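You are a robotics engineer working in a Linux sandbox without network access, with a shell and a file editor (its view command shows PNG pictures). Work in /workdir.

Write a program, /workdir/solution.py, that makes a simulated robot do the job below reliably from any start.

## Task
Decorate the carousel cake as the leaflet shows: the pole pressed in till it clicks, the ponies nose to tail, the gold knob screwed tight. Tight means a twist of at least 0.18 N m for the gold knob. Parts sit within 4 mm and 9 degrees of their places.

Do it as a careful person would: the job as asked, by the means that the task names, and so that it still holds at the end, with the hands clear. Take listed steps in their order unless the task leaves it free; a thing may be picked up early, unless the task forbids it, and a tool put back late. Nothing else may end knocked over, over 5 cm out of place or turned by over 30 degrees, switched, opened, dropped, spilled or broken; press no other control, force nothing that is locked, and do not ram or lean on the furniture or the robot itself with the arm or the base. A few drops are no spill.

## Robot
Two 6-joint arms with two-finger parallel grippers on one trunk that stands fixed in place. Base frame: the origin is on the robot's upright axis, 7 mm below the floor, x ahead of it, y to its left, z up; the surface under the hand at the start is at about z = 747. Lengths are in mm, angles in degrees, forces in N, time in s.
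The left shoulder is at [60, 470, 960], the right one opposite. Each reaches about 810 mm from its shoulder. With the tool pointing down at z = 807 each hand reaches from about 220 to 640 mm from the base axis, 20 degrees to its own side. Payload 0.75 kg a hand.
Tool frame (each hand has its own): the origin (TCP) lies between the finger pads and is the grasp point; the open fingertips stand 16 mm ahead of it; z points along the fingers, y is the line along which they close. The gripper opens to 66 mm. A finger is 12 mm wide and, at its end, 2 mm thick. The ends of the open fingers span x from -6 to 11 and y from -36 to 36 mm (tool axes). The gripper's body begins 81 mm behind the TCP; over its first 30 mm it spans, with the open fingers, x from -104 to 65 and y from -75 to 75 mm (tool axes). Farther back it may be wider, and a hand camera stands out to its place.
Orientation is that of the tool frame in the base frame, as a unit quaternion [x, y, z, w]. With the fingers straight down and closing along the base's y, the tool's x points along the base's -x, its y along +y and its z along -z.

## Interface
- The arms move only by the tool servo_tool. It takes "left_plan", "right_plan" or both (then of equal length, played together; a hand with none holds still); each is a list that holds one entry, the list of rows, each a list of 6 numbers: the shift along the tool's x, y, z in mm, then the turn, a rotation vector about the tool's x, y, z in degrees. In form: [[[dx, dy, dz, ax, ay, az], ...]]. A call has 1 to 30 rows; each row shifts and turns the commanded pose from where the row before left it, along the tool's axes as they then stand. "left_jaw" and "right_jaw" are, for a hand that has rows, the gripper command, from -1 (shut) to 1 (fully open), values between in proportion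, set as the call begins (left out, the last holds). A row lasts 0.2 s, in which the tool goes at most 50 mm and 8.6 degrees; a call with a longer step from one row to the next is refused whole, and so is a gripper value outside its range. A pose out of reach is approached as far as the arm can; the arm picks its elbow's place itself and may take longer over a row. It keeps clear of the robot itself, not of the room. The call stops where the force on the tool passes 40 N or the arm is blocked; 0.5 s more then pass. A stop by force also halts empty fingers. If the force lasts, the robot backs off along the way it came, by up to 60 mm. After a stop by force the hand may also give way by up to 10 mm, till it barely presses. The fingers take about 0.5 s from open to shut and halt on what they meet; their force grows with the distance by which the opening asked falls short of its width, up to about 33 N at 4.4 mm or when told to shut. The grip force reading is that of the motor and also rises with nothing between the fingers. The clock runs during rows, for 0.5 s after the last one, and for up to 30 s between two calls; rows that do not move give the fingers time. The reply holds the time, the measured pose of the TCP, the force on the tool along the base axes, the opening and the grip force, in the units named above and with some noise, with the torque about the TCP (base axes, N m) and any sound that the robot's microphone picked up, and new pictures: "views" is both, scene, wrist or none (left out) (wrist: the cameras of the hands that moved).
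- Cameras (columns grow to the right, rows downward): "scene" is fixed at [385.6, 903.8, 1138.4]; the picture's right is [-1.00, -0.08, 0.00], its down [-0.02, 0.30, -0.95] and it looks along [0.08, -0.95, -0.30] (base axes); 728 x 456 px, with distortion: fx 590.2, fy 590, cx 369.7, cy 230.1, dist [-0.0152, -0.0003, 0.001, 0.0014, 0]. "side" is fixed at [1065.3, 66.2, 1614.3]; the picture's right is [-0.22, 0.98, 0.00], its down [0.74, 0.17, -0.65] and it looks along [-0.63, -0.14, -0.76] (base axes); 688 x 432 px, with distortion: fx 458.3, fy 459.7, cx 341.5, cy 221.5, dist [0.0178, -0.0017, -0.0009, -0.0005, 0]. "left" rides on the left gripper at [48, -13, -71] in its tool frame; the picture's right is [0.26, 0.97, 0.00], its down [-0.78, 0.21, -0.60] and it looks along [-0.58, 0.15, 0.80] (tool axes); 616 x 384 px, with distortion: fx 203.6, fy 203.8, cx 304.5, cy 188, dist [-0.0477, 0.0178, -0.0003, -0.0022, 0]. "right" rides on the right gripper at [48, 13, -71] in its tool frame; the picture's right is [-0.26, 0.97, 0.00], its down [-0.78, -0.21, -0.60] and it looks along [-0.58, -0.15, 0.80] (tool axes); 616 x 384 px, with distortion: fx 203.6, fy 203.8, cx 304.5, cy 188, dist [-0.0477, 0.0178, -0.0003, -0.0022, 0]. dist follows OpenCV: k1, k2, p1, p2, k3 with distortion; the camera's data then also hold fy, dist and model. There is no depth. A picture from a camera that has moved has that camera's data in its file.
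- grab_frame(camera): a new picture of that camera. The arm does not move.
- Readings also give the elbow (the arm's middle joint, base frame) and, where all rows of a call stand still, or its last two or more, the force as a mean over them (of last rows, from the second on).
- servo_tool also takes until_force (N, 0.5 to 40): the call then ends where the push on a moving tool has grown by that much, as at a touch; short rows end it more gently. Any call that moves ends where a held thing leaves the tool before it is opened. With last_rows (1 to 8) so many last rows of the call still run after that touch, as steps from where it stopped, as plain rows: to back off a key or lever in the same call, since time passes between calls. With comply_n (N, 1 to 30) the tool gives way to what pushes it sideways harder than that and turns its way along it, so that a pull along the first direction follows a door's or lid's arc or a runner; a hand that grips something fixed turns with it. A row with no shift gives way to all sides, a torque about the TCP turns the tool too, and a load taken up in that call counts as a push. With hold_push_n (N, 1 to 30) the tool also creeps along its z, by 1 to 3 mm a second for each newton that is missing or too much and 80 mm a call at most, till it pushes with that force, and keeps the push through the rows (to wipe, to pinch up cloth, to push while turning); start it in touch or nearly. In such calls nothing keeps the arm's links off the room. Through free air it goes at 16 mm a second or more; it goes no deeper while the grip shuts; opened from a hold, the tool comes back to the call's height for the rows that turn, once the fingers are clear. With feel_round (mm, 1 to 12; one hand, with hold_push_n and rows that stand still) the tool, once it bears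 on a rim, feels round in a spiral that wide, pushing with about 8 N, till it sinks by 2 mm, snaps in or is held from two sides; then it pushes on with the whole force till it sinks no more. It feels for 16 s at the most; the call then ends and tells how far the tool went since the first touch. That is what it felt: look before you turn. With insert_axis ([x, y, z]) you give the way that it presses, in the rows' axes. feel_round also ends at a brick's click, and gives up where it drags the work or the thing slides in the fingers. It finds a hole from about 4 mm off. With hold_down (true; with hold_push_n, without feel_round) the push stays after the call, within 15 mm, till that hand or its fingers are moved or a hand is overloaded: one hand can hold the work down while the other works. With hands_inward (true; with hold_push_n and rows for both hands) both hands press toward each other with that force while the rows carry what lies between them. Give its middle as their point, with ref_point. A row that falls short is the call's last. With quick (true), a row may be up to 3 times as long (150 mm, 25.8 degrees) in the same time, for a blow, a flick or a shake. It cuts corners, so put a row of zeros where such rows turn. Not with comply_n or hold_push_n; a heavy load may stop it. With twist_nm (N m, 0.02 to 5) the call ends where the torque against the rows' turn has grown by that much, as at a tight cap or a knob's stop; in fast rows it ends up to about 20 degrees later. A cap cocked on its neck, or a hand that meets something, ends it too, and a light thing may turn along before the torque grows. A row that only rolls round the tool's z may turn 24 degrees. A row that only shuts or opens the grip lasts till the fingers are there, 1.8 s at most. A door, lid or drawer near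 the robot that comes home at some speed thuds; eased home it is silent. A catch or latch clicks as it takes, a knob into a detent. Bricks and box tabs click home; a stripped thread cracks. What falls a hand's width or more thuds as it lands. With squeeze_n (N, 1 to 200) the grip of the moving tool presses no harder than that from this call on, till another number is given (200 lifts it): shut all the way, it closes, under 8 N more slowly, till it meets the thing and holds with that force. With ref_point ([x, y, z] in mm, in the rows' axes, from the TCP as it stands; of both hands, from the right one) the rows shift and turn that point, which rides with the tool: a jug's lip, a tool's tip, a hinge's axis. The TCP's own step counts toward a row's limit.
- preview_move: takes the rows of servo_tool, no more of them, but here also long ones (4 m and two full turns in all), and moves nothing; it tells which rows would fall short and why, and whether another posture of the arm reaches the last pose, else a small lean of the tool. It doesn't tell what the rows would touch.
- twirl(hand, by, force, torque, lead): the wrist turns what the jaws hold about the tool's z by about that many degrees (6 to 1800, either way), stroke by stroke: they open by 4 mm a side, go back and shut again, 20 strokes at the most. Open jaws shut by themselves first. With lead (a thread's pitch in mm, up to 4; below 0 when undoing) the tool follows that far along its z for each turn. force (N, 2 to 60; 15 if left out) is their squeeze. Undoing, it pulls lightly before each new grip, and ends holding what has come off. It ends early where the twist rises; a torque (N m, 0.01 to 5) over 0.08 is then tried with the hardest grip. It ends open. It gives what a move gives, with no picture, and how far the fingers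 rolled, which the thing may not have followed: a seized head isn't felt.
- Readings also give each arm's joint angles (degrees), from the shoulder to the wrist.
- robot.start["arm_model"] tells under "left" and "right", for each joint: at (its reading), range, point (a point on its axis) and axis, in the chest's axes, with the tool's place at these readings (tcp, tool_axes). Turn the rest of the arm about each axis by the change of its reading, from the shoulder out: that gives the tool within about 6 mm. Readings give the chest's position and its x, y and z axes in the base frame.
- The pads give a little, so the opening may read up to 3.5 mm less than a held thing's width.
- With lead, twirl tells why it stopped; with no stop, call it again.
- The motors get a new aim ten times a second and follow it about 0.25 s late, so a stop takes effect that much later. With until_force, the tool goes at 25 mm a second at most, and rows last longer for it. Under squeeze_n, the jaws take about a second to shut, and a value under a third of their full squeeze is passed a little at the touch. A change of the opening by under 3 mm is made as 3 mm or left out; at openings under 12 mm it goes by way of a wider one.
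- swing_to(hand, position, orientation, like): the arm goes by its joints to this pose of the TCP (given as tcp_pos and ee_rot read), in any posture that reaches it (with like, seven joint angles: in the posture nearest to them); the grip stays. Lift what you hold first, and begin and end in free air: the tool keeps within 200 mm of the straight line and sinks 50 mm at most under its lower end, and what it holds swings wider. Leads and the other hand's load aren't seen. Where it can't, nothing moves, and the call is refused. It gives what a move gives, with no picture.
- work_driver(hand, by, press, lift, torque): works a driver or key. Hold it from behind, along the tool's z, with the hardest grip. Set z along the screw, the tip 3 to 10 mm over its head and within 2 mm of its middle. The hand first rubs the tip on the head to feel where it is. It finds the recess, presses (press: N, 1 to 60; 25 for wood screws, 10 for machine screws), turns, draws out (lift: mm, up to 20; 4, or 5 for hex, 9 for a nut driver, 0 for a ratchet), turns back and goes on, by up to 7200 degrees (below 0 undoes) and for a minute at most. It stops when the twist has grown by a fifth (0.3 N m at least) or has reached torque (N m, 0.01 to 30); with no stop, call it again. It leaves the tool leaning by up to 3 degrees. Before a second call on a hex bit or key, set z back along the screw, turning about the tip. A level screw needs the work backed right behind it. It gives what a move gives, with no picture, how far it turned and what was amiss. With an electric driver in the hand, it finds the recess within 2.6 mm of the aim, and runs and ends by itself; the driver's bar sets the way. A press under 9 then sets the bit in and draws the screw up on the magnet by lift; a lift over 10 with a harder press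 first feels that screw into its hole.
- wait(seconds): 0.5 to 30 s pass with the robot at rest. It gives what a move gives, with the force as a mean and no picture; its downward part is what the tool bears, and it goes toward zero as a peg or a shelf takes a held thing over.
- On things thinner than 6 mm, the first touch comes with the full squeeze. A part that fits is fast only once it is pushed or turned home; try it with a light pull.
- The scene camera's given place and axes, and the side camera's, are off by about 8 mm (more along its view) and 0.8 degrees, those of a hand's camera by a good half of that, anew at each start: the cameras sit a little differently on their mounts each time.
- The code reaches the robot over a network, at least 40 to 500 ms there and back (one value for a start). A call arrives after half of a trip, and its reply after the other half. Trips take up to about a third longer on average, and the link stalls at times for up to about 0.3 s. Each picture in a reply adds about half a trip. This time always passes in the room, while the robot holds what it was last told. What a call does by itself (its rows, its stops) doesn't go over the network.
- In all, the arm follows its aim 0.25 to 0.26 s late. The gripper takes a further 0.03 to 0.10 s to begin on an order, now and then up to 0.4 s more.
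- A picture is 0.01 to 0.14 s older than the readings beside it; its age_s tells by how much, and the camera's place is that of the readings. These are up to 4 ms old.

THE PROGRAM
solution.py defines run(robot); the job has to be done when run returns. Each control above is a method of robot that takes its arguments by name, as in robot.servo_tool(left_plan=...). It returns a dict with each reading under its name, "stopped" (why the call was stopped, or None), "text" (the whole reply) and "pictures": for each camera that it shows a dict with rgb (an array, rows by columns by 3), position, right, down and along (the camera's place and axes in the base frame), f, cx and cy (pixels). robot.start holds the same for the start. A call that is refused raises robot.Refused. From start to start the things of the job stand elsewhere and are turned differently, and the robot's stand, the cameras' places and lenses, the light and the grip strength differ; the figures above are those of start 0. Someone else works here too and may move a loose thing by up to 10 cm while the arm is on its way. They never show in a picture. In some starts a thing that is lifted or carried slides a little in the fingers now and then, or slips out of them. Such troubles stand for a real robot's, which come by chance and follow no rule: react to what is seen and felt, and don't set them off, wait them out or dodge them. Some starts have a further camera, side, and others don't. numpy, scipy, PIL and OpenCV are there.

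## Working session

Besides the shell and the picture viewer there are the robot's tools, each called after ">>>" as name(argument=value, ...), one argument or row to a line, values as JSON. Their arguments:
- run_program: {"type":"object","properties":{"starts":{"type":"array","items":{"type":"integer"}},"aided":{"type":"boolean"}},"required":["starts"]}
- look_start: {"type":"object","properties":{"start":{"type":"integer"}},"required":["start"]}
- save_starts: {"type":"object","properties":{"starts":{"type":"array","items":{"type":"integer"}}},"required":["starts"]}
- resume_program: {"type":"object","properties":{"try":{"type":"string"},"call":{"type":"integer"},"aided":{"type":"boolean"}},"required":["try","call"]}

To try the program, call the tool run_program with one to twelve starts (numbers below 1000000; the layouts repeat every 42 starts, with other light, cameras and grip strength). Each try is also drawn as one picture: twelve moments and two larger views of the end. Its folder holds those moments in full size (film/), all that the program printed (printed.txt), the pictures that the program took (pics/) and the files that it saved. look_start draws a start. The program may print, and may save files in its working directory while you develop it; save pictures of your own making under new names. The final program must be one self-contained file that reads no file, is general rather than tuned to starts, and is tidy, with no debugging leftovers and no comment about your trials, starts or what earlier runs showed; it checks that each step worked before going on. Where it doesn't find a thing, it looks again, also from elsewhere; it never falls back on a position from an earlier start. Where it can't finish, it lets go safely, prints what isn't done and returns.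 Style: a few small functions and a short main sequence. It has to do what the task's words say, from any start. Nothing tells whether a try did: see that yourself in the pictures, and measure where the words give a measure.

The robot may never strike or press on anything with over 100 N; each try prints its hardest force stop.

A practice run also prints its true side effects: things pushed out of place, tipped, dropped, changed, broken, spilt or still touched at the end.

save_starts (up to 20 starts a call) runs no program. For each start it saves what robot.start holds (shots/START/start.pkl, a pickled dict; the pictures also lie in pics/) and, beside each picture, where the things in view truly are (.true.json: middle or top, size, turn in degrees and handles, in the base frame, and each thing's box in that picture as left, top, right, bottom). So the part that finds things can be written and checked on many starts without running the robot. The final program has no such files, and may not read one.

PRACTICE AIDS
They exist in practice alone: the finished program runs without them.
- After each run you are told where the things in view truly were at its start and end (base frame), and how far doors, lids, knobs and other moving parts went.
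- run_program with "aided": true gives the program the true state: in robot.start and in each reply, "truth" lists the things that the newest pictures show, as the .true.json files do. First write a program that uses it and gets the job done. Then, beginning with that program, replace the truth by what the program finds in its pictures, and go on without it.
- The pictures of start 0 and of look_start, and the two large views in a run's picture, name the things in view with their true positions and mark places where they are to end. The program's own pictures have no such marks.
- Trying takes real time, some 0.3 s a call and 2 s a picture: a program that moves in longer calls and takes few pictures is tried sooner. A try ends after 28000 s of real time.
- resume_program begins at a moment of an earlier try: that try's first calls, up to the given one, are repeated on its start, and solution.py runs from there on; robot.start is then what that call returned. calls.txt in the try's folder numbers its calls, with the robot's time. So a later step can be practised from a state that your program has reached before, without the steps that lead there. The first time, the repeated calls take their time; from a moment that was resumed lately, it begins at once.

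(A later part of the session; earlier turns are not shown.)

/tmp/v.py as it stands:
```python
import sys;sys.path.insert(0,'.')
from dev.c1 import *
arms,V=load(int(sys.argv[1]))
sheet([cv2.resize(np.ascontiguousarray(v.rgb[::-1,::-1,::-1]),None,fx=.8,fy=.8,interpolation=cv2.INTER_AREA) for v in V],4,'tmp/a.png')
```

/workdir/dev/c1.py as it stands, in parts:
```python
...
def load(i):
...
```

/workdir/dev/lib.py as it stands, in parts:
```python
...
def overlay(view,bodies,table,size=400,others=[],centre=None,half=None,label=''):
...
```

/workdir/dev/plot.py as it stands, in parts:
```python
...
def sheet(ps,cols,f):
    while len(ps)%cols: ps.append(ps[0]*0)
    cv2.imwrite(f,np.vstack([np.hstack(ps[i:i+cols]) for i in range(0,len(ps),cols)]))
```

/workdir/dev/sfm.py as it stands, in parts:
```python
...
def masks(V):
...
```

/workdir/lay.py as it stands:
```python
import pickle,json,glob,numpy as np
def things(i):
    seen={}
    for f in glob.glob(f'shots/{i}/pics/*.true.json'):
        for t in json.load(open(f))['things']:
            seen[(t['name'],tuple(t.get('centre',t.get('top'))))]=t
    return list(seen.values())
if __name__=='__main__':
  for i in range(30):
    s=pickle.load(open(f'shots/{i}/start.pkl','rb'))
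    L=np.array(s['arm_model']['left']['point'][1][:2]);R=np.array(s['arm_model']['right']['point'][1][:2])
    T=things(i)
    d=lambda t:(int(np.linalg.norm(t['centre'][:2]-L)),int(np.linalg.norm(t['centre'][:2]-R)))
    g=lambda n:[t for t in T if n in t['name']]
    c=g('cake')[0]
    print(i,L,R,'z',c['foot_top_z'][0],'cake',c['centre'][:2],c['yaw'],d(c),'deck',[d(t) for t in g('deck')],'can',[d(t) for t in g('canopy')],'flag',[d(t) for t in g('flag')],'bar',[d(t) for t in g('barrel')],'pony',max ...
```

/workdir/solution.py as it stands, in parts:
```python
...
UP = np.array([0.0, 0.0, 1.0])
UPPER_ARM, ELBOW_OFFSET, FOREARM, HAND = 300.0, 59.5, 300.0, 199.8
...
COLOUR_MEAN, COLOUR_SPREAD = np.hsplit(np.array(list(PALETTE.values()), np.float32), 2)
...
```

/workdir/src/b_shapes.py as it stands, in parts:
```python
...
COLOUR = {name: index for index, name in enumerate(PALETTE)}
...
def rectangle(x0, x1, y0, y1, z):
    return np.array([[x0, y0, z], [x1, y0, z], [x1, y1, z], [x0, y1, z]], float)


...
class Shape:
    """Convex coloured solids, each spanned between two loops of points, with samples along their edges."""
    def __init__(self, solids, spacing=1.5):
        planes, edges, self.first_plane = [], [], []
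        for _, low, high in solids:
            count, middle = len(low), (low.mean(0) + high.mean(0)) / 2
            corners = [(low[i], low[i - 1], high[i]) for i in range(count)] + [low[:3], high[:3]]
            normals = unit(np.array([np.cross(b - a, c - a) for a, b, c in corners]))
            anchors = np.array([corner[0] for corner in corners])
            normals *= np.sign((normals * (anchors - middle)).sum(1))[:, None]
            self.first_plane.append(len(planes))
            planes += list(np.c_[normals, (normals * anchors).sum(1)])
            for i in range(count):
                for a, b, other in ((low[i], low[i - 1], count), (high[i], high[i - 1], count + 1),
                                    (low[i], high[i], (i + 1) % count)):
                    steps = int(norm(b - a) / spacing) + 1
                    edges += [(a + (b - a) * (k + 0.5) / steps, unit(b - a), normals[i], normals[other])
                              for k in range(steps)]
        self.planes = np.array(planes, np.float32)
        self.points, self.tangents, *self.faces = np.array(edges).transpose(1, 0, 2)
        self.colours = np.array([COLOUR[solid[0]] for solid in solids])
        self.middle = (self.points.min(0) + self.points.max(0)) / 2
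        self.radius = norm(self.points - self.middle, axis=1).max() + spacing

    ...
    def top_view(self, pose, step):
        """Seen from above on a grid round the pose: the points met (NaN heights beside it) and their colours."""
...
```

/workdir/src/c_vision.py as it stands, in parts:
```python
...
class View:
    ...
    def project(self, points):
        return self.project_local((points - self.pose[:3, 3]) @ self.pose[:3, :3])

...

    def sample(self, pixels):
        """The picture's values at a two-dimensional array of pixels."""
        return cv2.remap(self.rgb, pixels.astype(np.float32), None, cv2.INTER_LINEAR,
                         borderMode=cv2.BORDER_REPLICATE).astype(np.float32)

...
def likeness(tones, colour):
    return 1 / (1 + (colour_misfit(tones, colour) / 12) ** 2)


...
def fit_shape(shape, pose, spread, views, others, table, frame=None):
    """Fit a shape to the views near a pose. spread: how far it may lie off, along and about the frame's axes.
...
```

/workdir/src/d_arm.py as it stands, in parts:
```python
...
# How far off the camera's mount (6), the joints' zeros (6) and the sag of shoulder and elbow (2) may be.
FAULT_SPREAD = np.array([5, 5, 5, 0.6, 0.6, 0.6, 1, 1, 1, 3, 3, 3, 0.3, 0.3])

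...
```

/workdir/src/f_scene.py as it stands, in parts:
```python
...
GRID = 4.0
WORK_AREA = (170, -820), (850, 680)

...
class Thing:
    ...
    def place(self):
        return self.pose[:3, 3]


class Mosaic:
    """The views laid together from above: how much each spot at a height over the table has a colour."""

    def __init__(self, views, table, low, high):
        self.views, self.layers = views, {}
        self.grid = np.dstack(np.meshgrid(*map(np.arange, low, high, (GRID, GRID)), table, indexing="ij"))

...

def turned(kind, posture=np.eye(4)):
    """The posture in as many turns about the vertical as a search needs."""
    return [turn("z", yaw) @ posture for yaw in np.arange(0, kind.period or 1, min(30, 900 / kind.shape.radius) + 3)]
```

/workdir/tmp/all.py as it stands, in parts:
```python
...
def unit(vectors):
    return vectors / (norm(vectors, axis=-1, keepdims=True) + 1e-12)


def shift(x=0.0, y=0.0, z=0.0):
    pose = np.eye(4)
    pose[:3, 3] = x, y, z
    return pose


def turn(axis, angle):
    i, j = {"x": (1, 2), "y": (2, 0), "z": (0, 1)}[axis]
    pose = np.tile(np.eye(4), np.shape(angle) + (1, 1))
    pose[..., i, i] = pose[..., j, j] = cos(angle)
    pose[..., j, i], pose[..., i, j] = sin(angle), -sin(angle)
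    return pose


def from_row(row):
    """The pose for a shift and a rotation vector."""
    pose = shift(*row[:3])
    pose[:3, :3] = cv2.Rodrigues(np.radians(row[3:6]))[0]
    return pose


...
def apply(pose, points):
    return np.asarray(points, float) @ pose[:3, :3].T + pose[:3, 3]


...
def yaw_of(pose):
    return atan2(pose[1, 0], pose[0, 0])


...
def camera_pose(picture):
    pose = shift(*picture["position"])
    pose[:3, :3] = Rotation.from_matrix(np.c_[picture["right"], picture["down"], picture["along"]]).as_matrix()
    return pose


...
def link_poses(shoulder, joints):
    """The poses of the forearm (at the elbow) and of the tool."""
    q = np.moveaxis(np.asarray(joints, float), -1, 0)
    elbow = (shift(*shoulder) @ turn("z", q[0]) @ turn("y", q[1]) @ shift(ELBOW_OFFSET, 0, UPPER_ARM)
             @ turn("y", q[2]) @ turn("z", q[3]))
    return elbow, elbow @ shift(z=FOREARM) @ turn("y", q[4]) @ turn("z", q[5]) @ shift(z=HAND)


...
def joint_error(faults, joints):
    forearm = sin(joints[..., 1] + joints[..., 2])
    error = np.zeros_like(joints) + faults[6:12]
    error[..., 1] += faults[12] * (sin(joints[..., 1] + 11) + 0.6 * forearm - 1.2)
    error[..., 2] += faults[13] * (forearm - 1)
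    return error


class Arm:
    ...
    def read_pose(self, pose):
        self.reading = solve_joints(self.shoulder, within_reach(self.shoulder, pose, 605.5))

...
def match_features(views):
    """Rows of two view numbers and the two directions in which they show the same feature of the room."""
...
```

```bash
cd /workdir && python - <<'E'
p='src/b_shapes.py';s=open(p).read()
s=s.replace("""        self.middle = (self.points.min""","""        self.corners = [np.r_[low, high] for _, low, high in solids]
        self.middle = (self.points.min""")
open(p,'w').write(s)
p='src/c_vision.py';s=open(p).read()
s=s.replace("""    def sample(self, pixels):""","""    def uncovered(self, bodies):
        \"\"\"A mask of the pixels on which none of the bodies (shape, pose) falls.\"\"\"
        mask = np.ones(self.rgb.shape[:2], np.uint8)
        for shape, pose in bodies:
            for corners in shape.corners:
                cv2.fillConvexPoly(mask, cv2.convexHull(self.project(apply(pose, corners)).round().astype(np.int32)), 0)
        return cv2.erode(mask, None)

    def sample(self, pixels):""")
open(p,'w').write(s)
p='src/f_scene.py';s=open(p).read()
a=s.index("    def __init__(self, views, table");b=s.index("def turned")
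s=s[:a]+'''    def __init__(self, views, known, table, low, high):
        self.masks, self.layers = {view: view.uncovered(known) for view in views}, {}
        self.grid = np.dstack(np.meshgrid(*map(np.arange, low, high, (GRID, GRID)), table, indexing="ij"))

    def layer(self, height, colour):
        if (height, colour) not in self.layers:
            total, count = 0.0, 0.7
            for view, mask in self.masks.items():
                pixels = view.project(self.grid + height * UP).astype(np.float32)
                tones = view.tones(pixels)
                weight = cv2.remap(mask, pixels, None, cv2.INTER_NEAREST) * (1 - likeness(tones, COLOUR["hand"]))
                total, count = total + weight * likeness(tones, colour) ** 2, count + weight
            self.layers[height, colour] = total / count
        return self.layers[height, colour]

    def match(self, shape, pose):
        """For each spot, how much more the shape's colours show within its outline than round it."""
        points, colours = shape.top_view(pose, GRID)
        met, rise = np.isfinite(points[..., 2]), 8 * (1 + shape.radius // 100)
        distance, nearest = ndimage.distance_transform_edt(~met, return_indices=True)
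        heights, colours = np.round(points[..., 2][tuple(nearest)] / rise) * rise, colours[tuple(nearest)]
        marks, halo = met & (colours != COLOUR["unknown"]), ~met & (distance < 3.5)
        kernel = (marks / marks.sum() - halo / halo.sum()).astype(np.float32)
        return sum(cv2.filter2D(self.layer(height, colour), -1, kernel * (heights == height) * (colours == colour))
                   for height, colour in set(zip(heights[marks], colours[marks])))

    def candidates(self, shape, postures, count):
        """The likeliest poses of the shape."""
        scores = np.array([self.match(shape, pose) for pose in postures])
        best = scores.max(0)
        for _ in range(count):
            i, j = np.unravel_index(best.argmax(), best.shape)
            yield shift(*self.grid[i, j]) @ postures[scores[:, i, j].argmax()], best[i, j]
            best[norm(self.grid - self.grid[i, j], axis=-1) < 20] = 0


'''+s[b:]
s=s.replace("(850, 680)","(960, 680)")
open(p,'w').write(s)
E
cat > dev/f1.py <<'E'
import sys;sys.path.insert(0,'.')
from dev.c1 import *
from lay import things as truth
for i in map(int,sys.argv[1:]):
    arms,V=load(i);TR=truth(i);table=742.;T=[];print('START',i,TR[0]['foot_top_z'][0]);t=time.time()
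    for kind in [CAKE,LEAFLET,DECK,CANOPY,RACK,BLOCK,BARREL]+[PINK_MERINGUE]*4+[YELLOW_MERINGUE]*4+[KNOB]:
        B=[(x.kind.shape,x.pose) for x in T];C=list(Mosaic(V,B,table,*WORK_AREA).candidates(kind.shape,turned(kind),3));R=[]
        for p,sc in C:
            P,seen,cov=fit_shape(kind.shape,p,np.array([5,5,8 if kind is CAKE else 1.5,0,0,5 if kind.period else 0]),V,B,table);R.append((seen,sc,P,p))
            if seen>.55: break
        seen,sc,P,p=max(R,key=lambda r:r[0])
        tr=[x for x in TR if kind.name in x['name'] and norm(P[:2,3]-x['centre'][:2])<15]
        if len(R)>1 or seen<.7 or kind in(CAKE,LEAFLET):print('  %-16s sc %.2f seen'%(kind.name,sc),np.array([r[0] for r in R]),P[:3,3],'%.0f'%yaw_of(P),(P-p)[:3,3],*[(P[:2,3]-x['centre'][:2]) for x in tr])
        T.append(Thing(kind,P))
        if kind is CAKE: table=T[0].place[2]
    print('   %.1f'%(time.time()-t))
E
python dev/f1.py 0 1 2 3 4 5 > tmp/1.txt & python dev/f1.py 6 7 8 9 10 11 > tmp/2.txt; wait; cat tmp/1.txt tmp/2.txt
```

```text
START 0 747.0
  cake             sc 0.45 seen [0.63] [465.68   8.08 748.47] 41 [-0.32  0.08  6.47] [ 2.68 -4.92]
  leaflet          sc 0.31 seen [0.81] [680.18  13.11 751.82] -9 [2.18 1.11 3.35]
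   17.1
START 1 730.0
  cake             sc 0.32 seen [0.61] [430.97  29.94 726.98] 44 [  4.97   1.94 -15.02] [-5.03  0.94]
  leaflet          sc 0.37 seen [0.76] [655.99  43.58 727.39] 2 [ 5.99 -4.42  0.41]
  yellow meringue  sc 0.27 seen [0.46 0.42 0.07] [657.93 386.74 729.17] -0 [-0.07 -1.26  2.19]
  knob             sc 0.06 seen [0.13 0.15 0.17] [ 572.07 -256.05  727.81] -0 [-5.93  3.95  0.83]
   17.2
START 2 748.0
  cake             sc 0.45 seen [0.7] [ 475.73 -192.56  747.62] 40 [ 1.73 -0.56  5.62] [2.73 2.44]
  leaflet          sc 0.37 seen [0.85] [ 713.05 -216.11  748.91] -3 [-0.95 -0.11  1.3 ]
   17.1
START 3 747.0
  cake             sc 0.46 seen [0.71] [456.34  55.01 747.74] 3 [2.34 3.01 5.74] [-1.66  3.01]
  leaflet          sc 0.33 seen [0.84] [661.88  44.13 749.1 ] 10 [3.88 8.13 1.36]
  yellow meringue  sc 0.21 seen [0.41 0.79] [257.44 -26.28 747.81] 0 [-0.56  1.72  0.07] [-0.56  3.72]
   16.8
START 4 736.0
  cake             sc 0.36 seen [0.64] [ 468.78 -150.05  735.18] 41 [ 2.78 -2.05 -6.82] [ 2.78 -2.05]
  leaflet          sc 0.34 seen [0.85] [ 700.06 -246.02  738.19] -2 [10.06  1.98  3.02]
   17.1
START 5 743.0
  cake             sc 0.41 seen [0.62] [ 477.91 -126.53  742.16] 38 [3.91 1.47 0.16] [ 3.91 -4.53]
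  leaflet          sc 0.33 seen [0.77] [664.3  -52.26 744.29] -3 [ 2.3  -0.26  2.14]
   16.9
START 6 740.0
  cake             sc 0.41 seen [0.69] [497.48 -20.35 739.19] 0 [ 3.48 -0.35 -2.81] [5.48 4.65]
  leaflet          sc 0.34 seen [0.81] [ 710.63 -123.33  741.83] 10 [12.63 -7.33  2.64]
   17.0
START 7 746.0
  cake             sc 0.41 seen [0.7] [467.   -70.24 742.94] -1 [1.   1.76 0.94] [-1.    1.76]
  leaflet          sc 0.37 seen [0.86] [668.32 -43.99 742.91] 1 [ 6.32 -3.99 -0.03]
   16.8
START 8 730.0
  cake             sc 0.34 seen [0.65] [435.11 -32.62 731.16] 5 [  5.11   3.38 -10.84] [-1.89 -1.62]
  leaflet          sc 0.35 seen [0.82] [660.1   57.4  733.03] -1 [10.1   5.4   1.87]
   17.0
START 9 735.0
  cake             sc 0.36 seen [0.65] [ 462.05 -121.25  733.28] 37 [ 4.05  2.75 -8.72] [-1.95 -6.25]
  leaflet          sc 0.42 seen [0.87] [ 714.37 -105.27  733.76] -9 [ 0.37 -1.27  0.48]
   16.7
START 10 750.0
  cake             sc 0.46 seen [0.63] [ 482.58 -112.83  745.75] 44 [ 0.58 -0.83  3.75] [-5.42  2.17]
  leaflet          sc 0.46 seen [0.88] [ 709.2  -125.2   743.99] 6 [ 3.2   2.8  -1.76]
   16.8
START 11 731.0
  cake             sc 0.33 seen [0.72] [424.29   1.61 730.56] 1 [  6.29   5.61 -11.44] [ 4.29 -5.39]
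  leaflet          sc 0.34 seen [0.84] [681.36 -98.58 731.35] -1 [3.36 1.42 0.79]
   17.0
```

```bash
cd /workdir && python /tmp/v.py 1; python -c "
from lay import *
for t in things(1):
    if 'mer' in t['name']: print(t)"
```

```text
{'name': 'pink meringue', 'centre': [297.0, -148.0, 745.0], 'size': [24.0, 24.0, 29.0], 'yaw': -89.0, 'tilt': 0, 'foot_top_z': [730.0, 759.0], 'box': [92, -14, 123, 9]}
{'name': 'yellow meringue', 'centre': [347.0, -198.0, 745.0], 'size': [24.0, 24.0, 29.0], 'yaw': 53.0, 'tilt': 0, 'foot_top_z': [730.0, 759.0], 'box': [59, 16, 91, 39]}
{'name': 'pink meringue', 'centre': [384.0, -399.0, 745.0], 'size': [24.0, 24.0, 29.0], 'yaw': -98.0, 'tilt': 0, 'foot_top_z': [730.0, 759.0]}
{'name': 'yellow meringue', 'centre': [423.0, -203.0, 745.0], 'size': [24.0, 24.0, 29.0], 'yaw': 35.0, 'tilt': 0, 'foot_top_z': [730.0, 759.0], 'box': [77, 76, 102, 93]}
{'name': 'pink meringue', 'centre': [291.0, -279.0, 745.0], 'size': [24.0, 24.0, 29.0], 'yaw': -118.0, 'tilt': 0, 'foot_top_z': [730.0, 759.0]}
```

View /workdir/tmp/a.png

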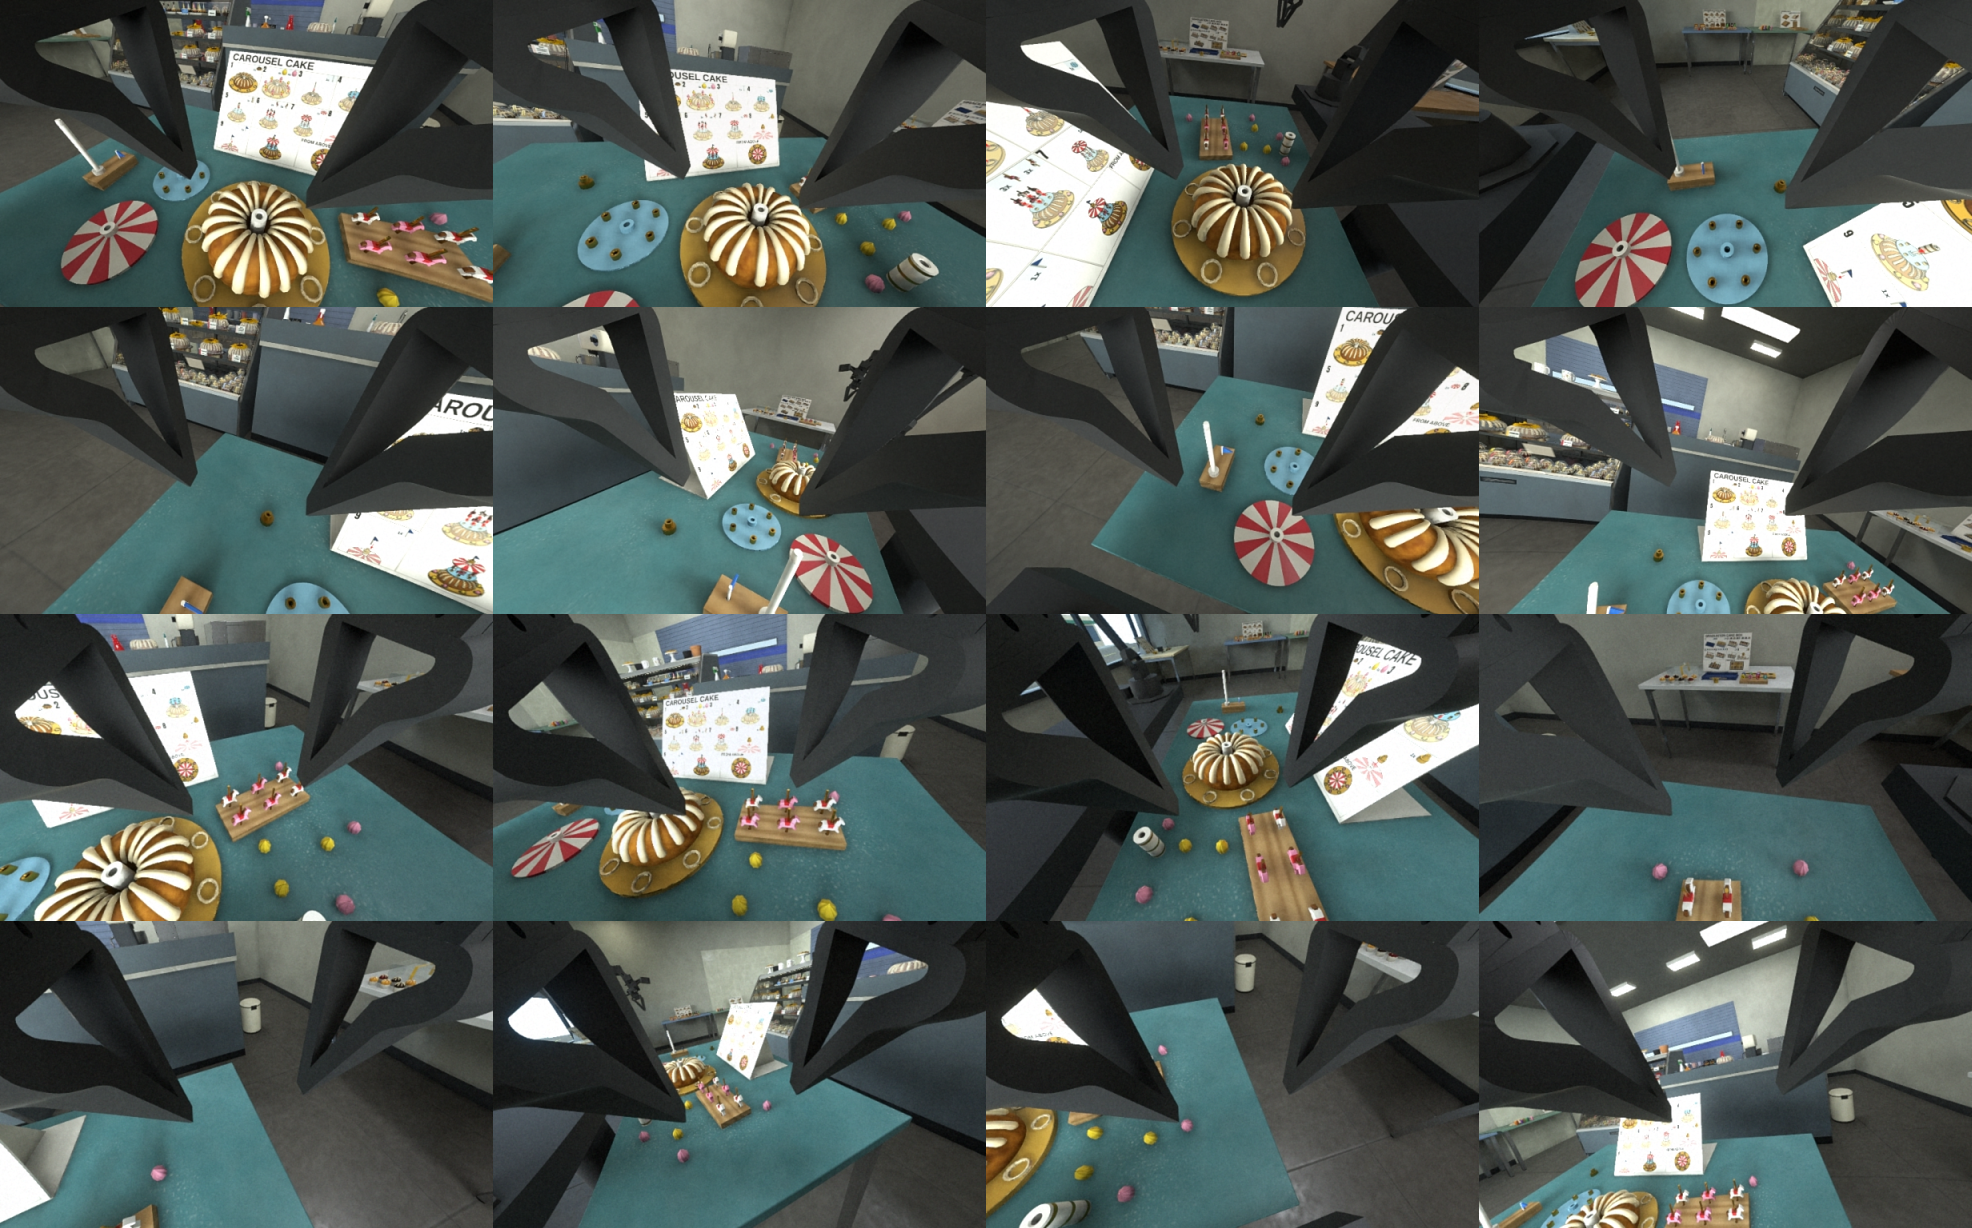

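```bash
cd /workdir && cat > dev/c3.py <<'E'
import sys;sys.path.insert(0,'.')
import dev.lib as L
from dev.c1 import *
L.COLOUR_MEAN[COLOUR['hole']]=L.COLOUR_MEAN[COLOUR['hand']];L.COLOUR_SPREAD[COLOUR['hole']]=L.COLOUR_SPREAD[COLOUR['hand']]
TIPS=Shape([('hole',rectangle(-3,7.5,s*33,s*35.5,16),rectangle(-8.5,13,s*33,s*41,0)) for s in(-1,1)],.7)
ps=[]
for i in range(12):
    arms,V=load(i);n=len(V)//2;o=[]
    for a,W in zip(arms,(V[:n],V[n:])):
        for v in W: v.pose=a.mount@from_row(a.faults);v.blockers=[]
        P,seen,cov=fit_shape(TIPS,np.eye(4),np.array([2,2,2,0,0,0.]),W,[],-1e4);o+=[P[:3,3],round(seen,2)]
        if i<4: ps.append(overlay(W[1],[(TIPS,P)],-1e4,900)[300:600])
    print(i,*o)
sheet(ps,2,'tmp/a.png')
E
python dev/c3.py; sed -i 's/FAULT_SPREAD = np.array(\[5, 5, 5, 0.6, 0.6, 0.6, 1, 1, 1, 3, 3, 3, 0.3, 0.3\])/FAULT_SPREAD = np.array([6, 6, 10, 0.6, 0.6, 0.6, 1, 1, 1, 3, 3, 3, 1, 1])/' src/d_arm.py; rm data/cal_*; python dev/c3.py
```

```text
0 [-0.46  0.9   0.05] 0.31 [-1.2   1.72  1.14] 0.24
1 [0.43 1.1  0.89] 0.3 [-0.03  1.81  0.18] 0.24
2 [-1.11 -0.41 -4.11] 0.3 [-0.62 -0.15  0.63] 0.29
3 [-0.19 -0.14 -0.93] 0.32 [ 0.71  0.94 -0.46] 0.24
4 [-0.21  0.86 -2.2 ] 0.32 [ 0.22 -1.27  0.51] 0.29
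5 [-0.57  0.38 -2.97] 0.27 [ 0.38  0.52 -2.06] 0.28
6 [-0.82  0.58 -1.77] 0.31 [-0.77  0.94 -0.13] 0.3
7 [0.71 0.94 1.47] 0.27 [ 0.76 -0.45 -0.91] 0.26
8 [0.08 0.26 0.74] 0.3 [-0.87  1.06  0.85] 0.28
9 [-0.53  0.94 -3.  ] 0.32 [-0.44  0.34  2.77] 0.28
10 [-0.21  1.    0.87] 0.27 [0.61 0.49 1.16] 0.28
11 [-0.49  0.91  0.7 ] 0.24 [0.18 0.44 2.36] 0.3
0 2.3s 3644 1238 9.86 [0.4  0.46 0.74 0.05 0.28 0.23 0.06 0.34 0.29]
[[ 0.45 -5.61  5.68  0.09 -0.39 -0.28 -0.66  0.11 -0.64  0.1  -0.96  0.35 -0.02  0.35]
 [-2.39 -2.38  6.65 -0.06 -0.29 -0.22  0.62 -0.01 -0.43 -3.04  1.5  -0.49  0.1  -1.94]]
0 [-0.16  0.91  0.23] 0.3 [-1.12  1.76  1.5 ] 0.24
1 2.8s 4882 1819 6.44 [0.4  0.44 0.69 0.07 0.27 0.21 0.09 0.32 0.28]
[[ 0.21  1.81  5.85 -0.29  0.17  0.08  0.74 -0.01  0.36 -2.42  1.14 -0.96  0.1   0.38]
 [ 0.11 -2.44  2.85  0.38  0.12  0.14 -0.36 -0.23  0.78  1.21  0.92  1.01 -0.04  2.37]]
1 [0.28 0.99 0.76] 0.31 [ 0.75  0.87 -0.84] 0.29
2 2.5s 5761 2416 3.2 [0.32 0.36 0.55 0.1  0.34 0.27 0.07 0.22 0.16]
[[-1.64  3.54  0.11 -0.42 -0.18 -0.05  0.83  0.12  0.57 -1.26 -0.13  1.28  0.02  0.13]
 [-1.97  0.64 -0.49  0.17  0.17  0.24  1.26  0.2  -0.26 -2.32 -1.07  1.87  0.14 -0.76]]
2 [-1.11 -0.42 -4.  ] 0.3 [-0.69 -0.13  0.63] 0.27
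3 2.7s 5259 2123 4.43 [0.39 0.39 0.64 0.06 0.25 0.19 0.2  0.32 0.26]
[[-1.78 -1.42 -7.2   0.13 -0.24 -0.02  0.63 -0.34  0.57 -0.58  0.56  2.78  0.1  -0.52]
 [ 5.54  0.37  1.72  0.19 -0.21 -0.35 -0.05  0.1  -0.43  1.03  0.4  -2.72 -0.1   1.93]]
3 [-0.16 -0.13 -0.91] 0.31 [ 0.74  0.98 -0.24] 0.29
4 2.1s 4359 1614 7.62 [0.41 0.4  0.67 0.18 0.34 0.27 0.08 0.27 0.2 ]
[[  1.01  -0.34 -10.36  -0.19   0.01   0.09   1.23   0.22  -0.11  -3.5   -0.14   1.97   0.06   0.72]
 [  1.16  -4.56  -6.24  -0.36   0.46   0.17   0.5    0.07  -0.03  -1.93  -0.5   -3.29  -0.01   0.97]]
4 [-0.2   0.83 -2.27] 0.32 [ 0.37 -1.24  0.18] 0.31
5 2.1s 5189 2112 4.42 [0.38 0.4  0.64 0.08 0.31 0.25 0.06 0.29 0.24]
[[ 1.63  3.03  6.59  0.46 -0.44 -0.3   0.27  0.86 -0.94 -1.63 -1.32  0.81 -0.44  3.47]
 [-2.37 -0.38 -1.82 -0.09  0.39  0.23 -0.35  0.28  0.28 -0.78 -0.75 -1.65 -0.02  0.4 ]]
5 [-0.73  0.49 -2.27] 0.26 [ 0.48  0.46 -2.04] 0.27
6 2.8s 5012 2083 3.94 [0.36 0.4  0.56 0.15 0.35 0.26 0.15 0.27 0.23]
[[ 0.11  2.51 -1.19 -0.38 -0.24 -0.05  0.19  0.15  0.36  1.07 -0.85  2.68 -0.02  0.83]
 [ 2.85  1.88  1.35  0.06  0.15  0.19 -0.52  0.03 -0.09  2.99 -2.29  2.19  0.15 -1.49]]
6 [-0.82  0.56 -1.72] 0.32 [-0.9   1.12 -0.38] 0.29
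7 2.1s 4850 1897 6.6 [0.35 0.38 0.62 0.06 0.35 0.29 0.07 0.28 0.22]
[[ 2.25  3.4   7.64  0.39  0.46  0.38 -0.44  0.05  0.39  1.85  0.27  1.19 -0.09  1.01]
 [-0.46 -1.46  8.86 -0.05  0.16  0.11 -0.49  0.33 -0.02  1.66  0.1  -0.19  0.08 -0.65]]
7 [0.85 0.97 1.67] 0.27 [ 0.82 -0.46 -0.88] 0.26
8 2.6s 4993 1907 6.68 [0.49 0.42 0.75 0.12 0.25 0.18 0.08 0.32 0.27]
[[ 1.87  2.06 -2.05 -0.23  0.14 -0.04  1.13 -0.65  0.39 -3.72  0.59 -2.47  0.2  -0.2 ]
 [ 0.35 -1.94  3.35  0.82  0.45  0.26 -0.64 -0.74  0.33  1.36  1.45 -1.28 -0.07  2.5 ]]
8 [-0.02  0.22  0.58] 0.3 [-0.96  1.13  0.62] 0.28
9 2.7s 6002 2583 2.75 [0.34 0.36 0.57 0.15 0.32 0.24 0.14 0.25 0.21]
[[ -2.57   6.41 -13.36  -0.09   0.03  -0.02   0.39   0.18   0.02  -3.13  -1.16  -1.51   0.03   0.99]
 [ -1.51  -4.49  10.45   0.64   0.02  -0.15   0.25   0.34  -0.61  -2.84   2.82  -3.74   0.2   -3.41]]
9 [-0.43  0.9  -2.99] 0.36 [-0.54  0.93  2.83] 0.26
10 2.3s 4625 1925 3.76 [0.37 0.39 0.58 0.16 0.38 0.27 0.13 0.24 0.18]
[[ 0.57  1.57  6.85 -0.31  0.37  0.25  1.78  0.03  0.43 -4.05  2.22 -0.39  0.14 -1.38]
 [ 1.17 -3.41 -2.83 -0.09  0.38  0.23 -0.41  0.37 -0.04  1.81  1.12 -0.68 -0.01 -0.16]]
10 [-0.18  1.01  0.56] 0.26 [0.75 0.56 0.98] 0.29
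11 2.7s 5491 2484 1.85 [0.34 0.37 0.61 0.15 0.37 0.26 0.07 0.28 0.24]
[[ 1.71  1.26 17.04  0.09 -0.03 -0.07 -1.41  0.38 -0.85  1.39 -2.23 -0.68 -0.    0.38]
 [-3.01  1.09 -3.66  0.17  0.05 -0.16  0.35 -0.04 -0.05 -3.2   1.07 -4.67  0.24 -2.59]]
11 [ 0.09 -0.45 -1.55] 0.24 [0.47 0.53 2.57] 0.3
```

View /workdir/tmp/a.png

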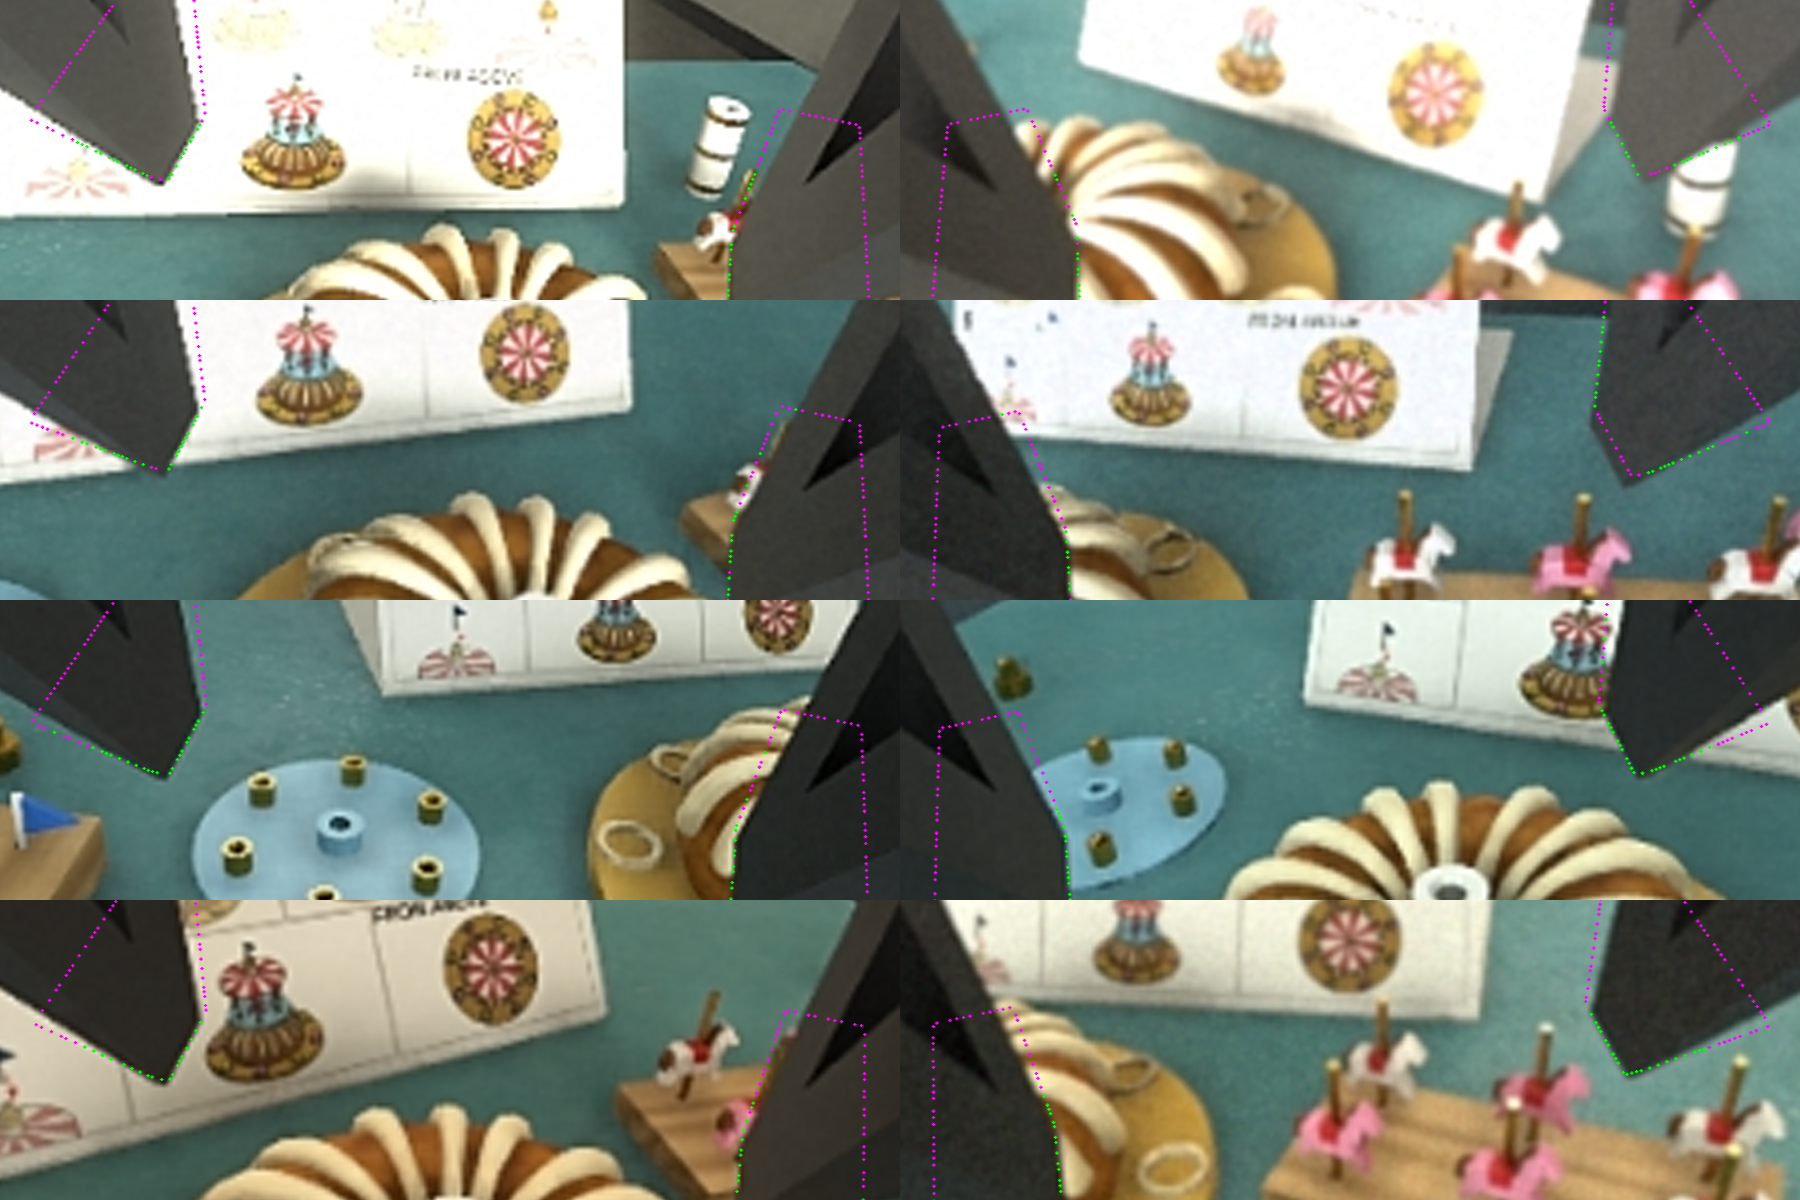

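```bash
cd /workdir && cat > dev/c4.py <<'E'
import sys;sys.path.insert(0,'.')
import dev.lib as L
from dev.c1 import *
import os
L.COLOUR_MEAN[COLOUR['hole']]=L.COLOUR_MEAN[COLOUR['hand']];L.COLOUR_SPREAD[COLOUR['hole']]=L.COLOUR_SPREAD[COLOUR['hand']]
TIPS=Shape([('hole',rectangle(-3,7.5,s*33,s*35.5,16),rectangle(-5.7,10.2,s*33,s*38.2,8)) for s in(-1,1)],.7)
def data(i):
    f=f'tmp/m{i}.pkl'
    if not os.path.exists(f):
        arms,V=load(i);n=len(V)//2;M=match_features(V);s,pics=pickle.load(open(f'data/survey_{i}.pkl','rb'));Q=[];tips=[]
        for a,W,P in zip(arms,(V[:n],V[n:]),(pics[:n],pics[n:])):
            Q.append([])
            for p in P: a.read_pose(camera_pose(p)@inv(a.mount));Q[-1].append(a.reading)
            for v in W: v.pose=a.mount@from_row(a.faults);v.blockers=[]
            T=fit_shape(TIPS,np.eye(4),np.array([2,2,3,0,0,0.]),W,[],-1e4)[0];tips.append(apply(inv(v.pose)@T,[2,0,16]))
        pickle.dump((M,np.array(Q),[a.mount for a in arms],np.array([a.faults for a in arms]),tips),open(f,'wb'))
    return pickle.load(open(f,'rb'))
names=dict(mount=(0,6),zero=(6,12),sag=(12,14),gw=(14,17),scale=(17,23),back=(23,29),length=(29,31),base=(31,37),gsign=(37,40),focal=(40,43))
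SP=np.r_[6,6,10,.6,.6,.6,1,1,1,3,3,3,1,1, 2,2,2, [.02]*6,[.3]*6,3,3,3,3,3,.5,.5,.5,.5,.5,.5,.01,2,2]
def cams(q,f,mount,side):
    e=joint_error(f,q);el,T=link_poses(np.zeros(3),q);z=T[:,:3,2];tq=np.cross(z+.1*T[:,:3,0],-UP)
    ax=[el[:,:3,2],el[:,:3,1],z];g=np.stack([(tq*a).sum(1) for a in ax],1)
    e[:,3:]+=f[14:17]*g+f[37:40]*np.tanh(g*30);e+=f[17:23]*(q-q.mean(0));e+=f[23:29]*np.sign(np.diff(np.r_[[[0,-25,115,0,75,0]],q],axis=0))
    Q=(q+e).T
    T=shift(60,470*side,960)@from_row(f[31:37])@turn('z',Q[0])@turn('y',Q[1])@shift(ELBOW_OFFSET,0,UPPER_ARM+f[29])@turn('y',Q[2])@turn('z',Q[3])@shift(z=FOREARM+f[30])@turn('y',Q[4])@turn('z',Q[5])@shift(z=HAND)
    return T@mount@from_row(f)
def solve(i,use):
    M,Q,mounts,F,tips=data(i);a,b=M[:,:2].T.astype(int);N=len(SP)
    act=np.zeros(N,bool)
    for u in use: act[slice(*names[u])]=1
    act=np.flatnonzero(np.tile(act,2));x=np.zeros((2,N));x[:,:12]=F[:,:12];x=x.ravel();sp=np.tile(SP,2)[act]
    def misses(x):
        X=x.reshape(2,N);C=np.concatenate([cams(q,f,m,s) for q,f,m,s in zip(Q,X,mounts,(1,-1))])
        def ray(r,k):
            f=X[k//Q.shape[1],40:43];return unit(np.c_[r[:,:2]*(1+f[:,:1])+r[:,2:]*f[:,1:]/203,r[:,2]])
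        one=np.einsum('nij,nj->ni',C[a,:3,:3],ray(M[:,2:5],a));two=np.einsum('nij,nj->ni',C[b,:3,:3],ray(M[:,5:],b));base=C[a,:3,3]-C[b,:3,3];u,v=np.cross(base,one),np.cross(base,two)
        return 203*(u*two).sum(1)/np.sqrt((u**2+v**2).sum(1))
    k=abs(misses(x))<5;M,a,b=M[k],a[k],b[k]
    for sc in (2,1,.7,.5,.4,.3,.3,.3,.3):
        m=misses(x);J=np.array([(misses(x+1e-5*e)-m)/1e-5 for e in np.eye(2*N)[act]]).T;w=1/(sc+m**2/(4*sc))**2
        x[act]-=np.linalg.solve(J.T@(J*w[:,None])+np.diag(sp**-2.),J.T@(w*m)+x[act]/sp**2)
    m=misses(x);X=x.reshape(2,N)
    return (4*m**2/(.36+m**2)).sum(),np.array([apply(mt@from_row(f),t)-[2,0,16] for mt,f,t in zip(mounts,X,tips)]),X
if __name__=='__main__':
    I=range(12);base=None
    for ex in [[],['sag'],['gw'],['scale'],['back'],['length'],['base'],['gsign'],['focal']]:
        R=[solve(i,['mount','zero']+ex) for i in I];c=np.array([r[0] for r in R]);base=c if base is None else base;t=np.concatenate([r[1] for r in R]);X=np.concatenate([r[2] for r in R])
        print(ex,(c-base).round(),t.mean(0),t.std(0))
        for u in ex: s=slice(*names[u]);k=100 if u in('scale',) else 1;print('     ',k*X[:,s].mean(0),k*X[:,s].std(0))
E
time python dev/c4.py
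```

```text
[] [0. 0. 0. 0. 0. 0. 0. 0. 0. 0. 0. 0.] [0.46 0.48 0.23] [0.6  0.71 1.98]
['sag'] [ -20.  -61.  -22.  -53.  -11. -388.  -38.  -30. -117.  -94.  -29.  -78.] [0.38 0.56 0.16] [0.55 0.67 1.72]
      [0.03 0.15] [0.13 1.55]
['gw'] [  -7. -123. -137. -102.  -62. -337.  -33.  -54. -158.  -55.  -66.  -52.] [ 0.22  0.49 -1.49] [0.45 0.66 1.68]
      [-0.27 -0.13 -0.01] [0.32 0.22 0.48]
['scale'] [ -53. -135. -214. -159.  -83. -578. -110.  -58. -168. -194.  -89. -159.] [ 0.46  0.57 -0.81] [0.59 0.65 2.  ]
      [0.04 0.2  0.18 0.25 0.17 0.01] [0.13 0.44 0.42 0.56 0.32 0.08]
['back'] [ -36.  -44. -174.  -79.  -38. -267.  -60.  -40.  -44. -121.  -67. -113.] [0.29 0.53 0.16] [0.6  0.67 1.79]
      [-0.    0.01 -0.01  0.01 -0.01 -0.01] [0.05 0.05 0.09 0.04 0.06 0.06]
['length'] [  -1.  -39.  -20.  -37.  -14. -166.  -13.  -20.  -26.  -97.  -20.  -26.] [0.5  0.57 0.51] [0.63 0.67 1.41]
      [ 0.16 -0.17] [1.63 1.43]
['base'] [ -56. -171. -392. -130. -101. -331. -112.  -85. -155. -144. -192. -211.] [0.41 0.51 0.14] [0.49 0.66 2.18]
      [ 0.    0.    0.   -0.03 -0.    0.03] [0.37 1.53 0.65 0.19 0.25 0.13]
['gsign'] [ -11.  -30. -122.  -46.  -37. -281.  -13.  -24.  -22.  -44.  -15.  -29.] [ 0.55  0.54 -0.36] [0.5  0.7  3.23]
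      [-0.03 -0.02  0.13] [0.1  0.06 0.55]
['focal'] [ -10. -124. -120. -120. -122. -273.  -50.  -93. -149.  -59.  -77.  -65.] [ 0.94 -0.19 -0.03] [0.87 1.21 2.07]
      [-0.    0.45  0.51] [0.   0.57 0.39]
real	1m5.052s
user	1m51.600s
sys	0m2.945s
```

```bash
cd /workdir && cat > dev/c5.py <<'E'
import sys;sys.path.insert(0,'.')
from dev.c4 import *
I=range(12);base=None;full=['sag','gw','scale','length','base','focal']
for drop in [[]]+[[f] for f in full]+[['scale','length'],['scale','sag']]:
    ex=[f for f in full if f not in drop]
    R=[solve(i,['mount','zero']+ex) for i in I];c=np.array([r[0] for r in R]);base=c if base is None else base;t=np.concatenate([r[1] for r in R]);X=np.concatenate([r[2] for r in R])
    print('without',drop,(c-base).round(),t.mean(0),t.std(0))
    if not drop:
        for u in ex: s=slice(*names[u]);k=100 if u in('scale',) else np.array([100,1,1]) if u=='focal' else 1;print('     ',u,k*X[:,s].mean(0),k*X[:,s].std(0))
E
time python dev/c5.py
```

```text
without [] [0. 0. 0. 0. 0. 0. 0. 0. 0. 0. 0. 0.] [ 0.75  0.   -0.27] [0.78 0.69 1.6 ]
      sag [-0.12 -0.02] [0.32 0.28]
      gw [-0.04 -0.23 -0.01] [0.58 0.29 0.22]
      scale [ 0.03  0.03 -0.17 -0.06 -0.32 -0.05] [0.11 0.61 0.4  0.73 0.43 0.07]
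      length [ 0.08 -0.29] [1.05 0.9 ]
      base [ 0.   -0.    0.   -0.07  0.    0.04] [0.39 0.76 0.5  0.14 0.24 0.13]
      focal [-0.07  0.39  0.39] [0.23 0.31 0.23]
without ['sag'] [0. 1. 1. 0. 1. 3. 1. 0. 1. 1. 1. 2.] [ 0.75 -0.   -0.29] [0.78 0.68 1.6 ]
without ['gw'] [ 4.  6.  9.  2.  5.  3.  4.  2. 11.  4.  2.  1.] [0.91 0.03 0.16] [0.68 0.7  1.83]
without ['scale'] [15. 19. 20. 15.  9. 61. 19. -1. 14. 11. 10. 27.] [ 0.93  0.01 -0.08] [0.76 0.72 1.37]
without ['length'] [ 2.  2.  2.  5.  2. 11.  2. -0.  0.  2.  0.  2.] [ 0.78 -0.   -0.24] [0.74 0.68 1.65]
without ['base'] [ 35.  54. 169.  30.  39.  85.  40.  38.  35. 109. 107. 106.] [ 0.78  0.06 -0.13] [0.93 0.76 2.17]
without ['focal'] [ 5. 22. 47. 33. 70. 41. 19. 33. 38. 22. 24. 18.] [ 0.25  0.52 -1.34] [0.58 0.61 1.26]
without ['scale', 'length'] [17. 22. 20. 20. 11. 73. 20.  2. 18. 18. 14. 33.] [ 0.94  0.02 -0.13] [0.73 0.72 1.31]
without ['scale', 'sag'] [ 25.  23.  22.  25.  10. 147.  37.   2.  26.  43.  35.  45.] [ 0.96 -0.03 -0.16] [0.82 0.72 1.38]
real	1m8.306s
user	2m15.432s
sys	0m0.112s
```

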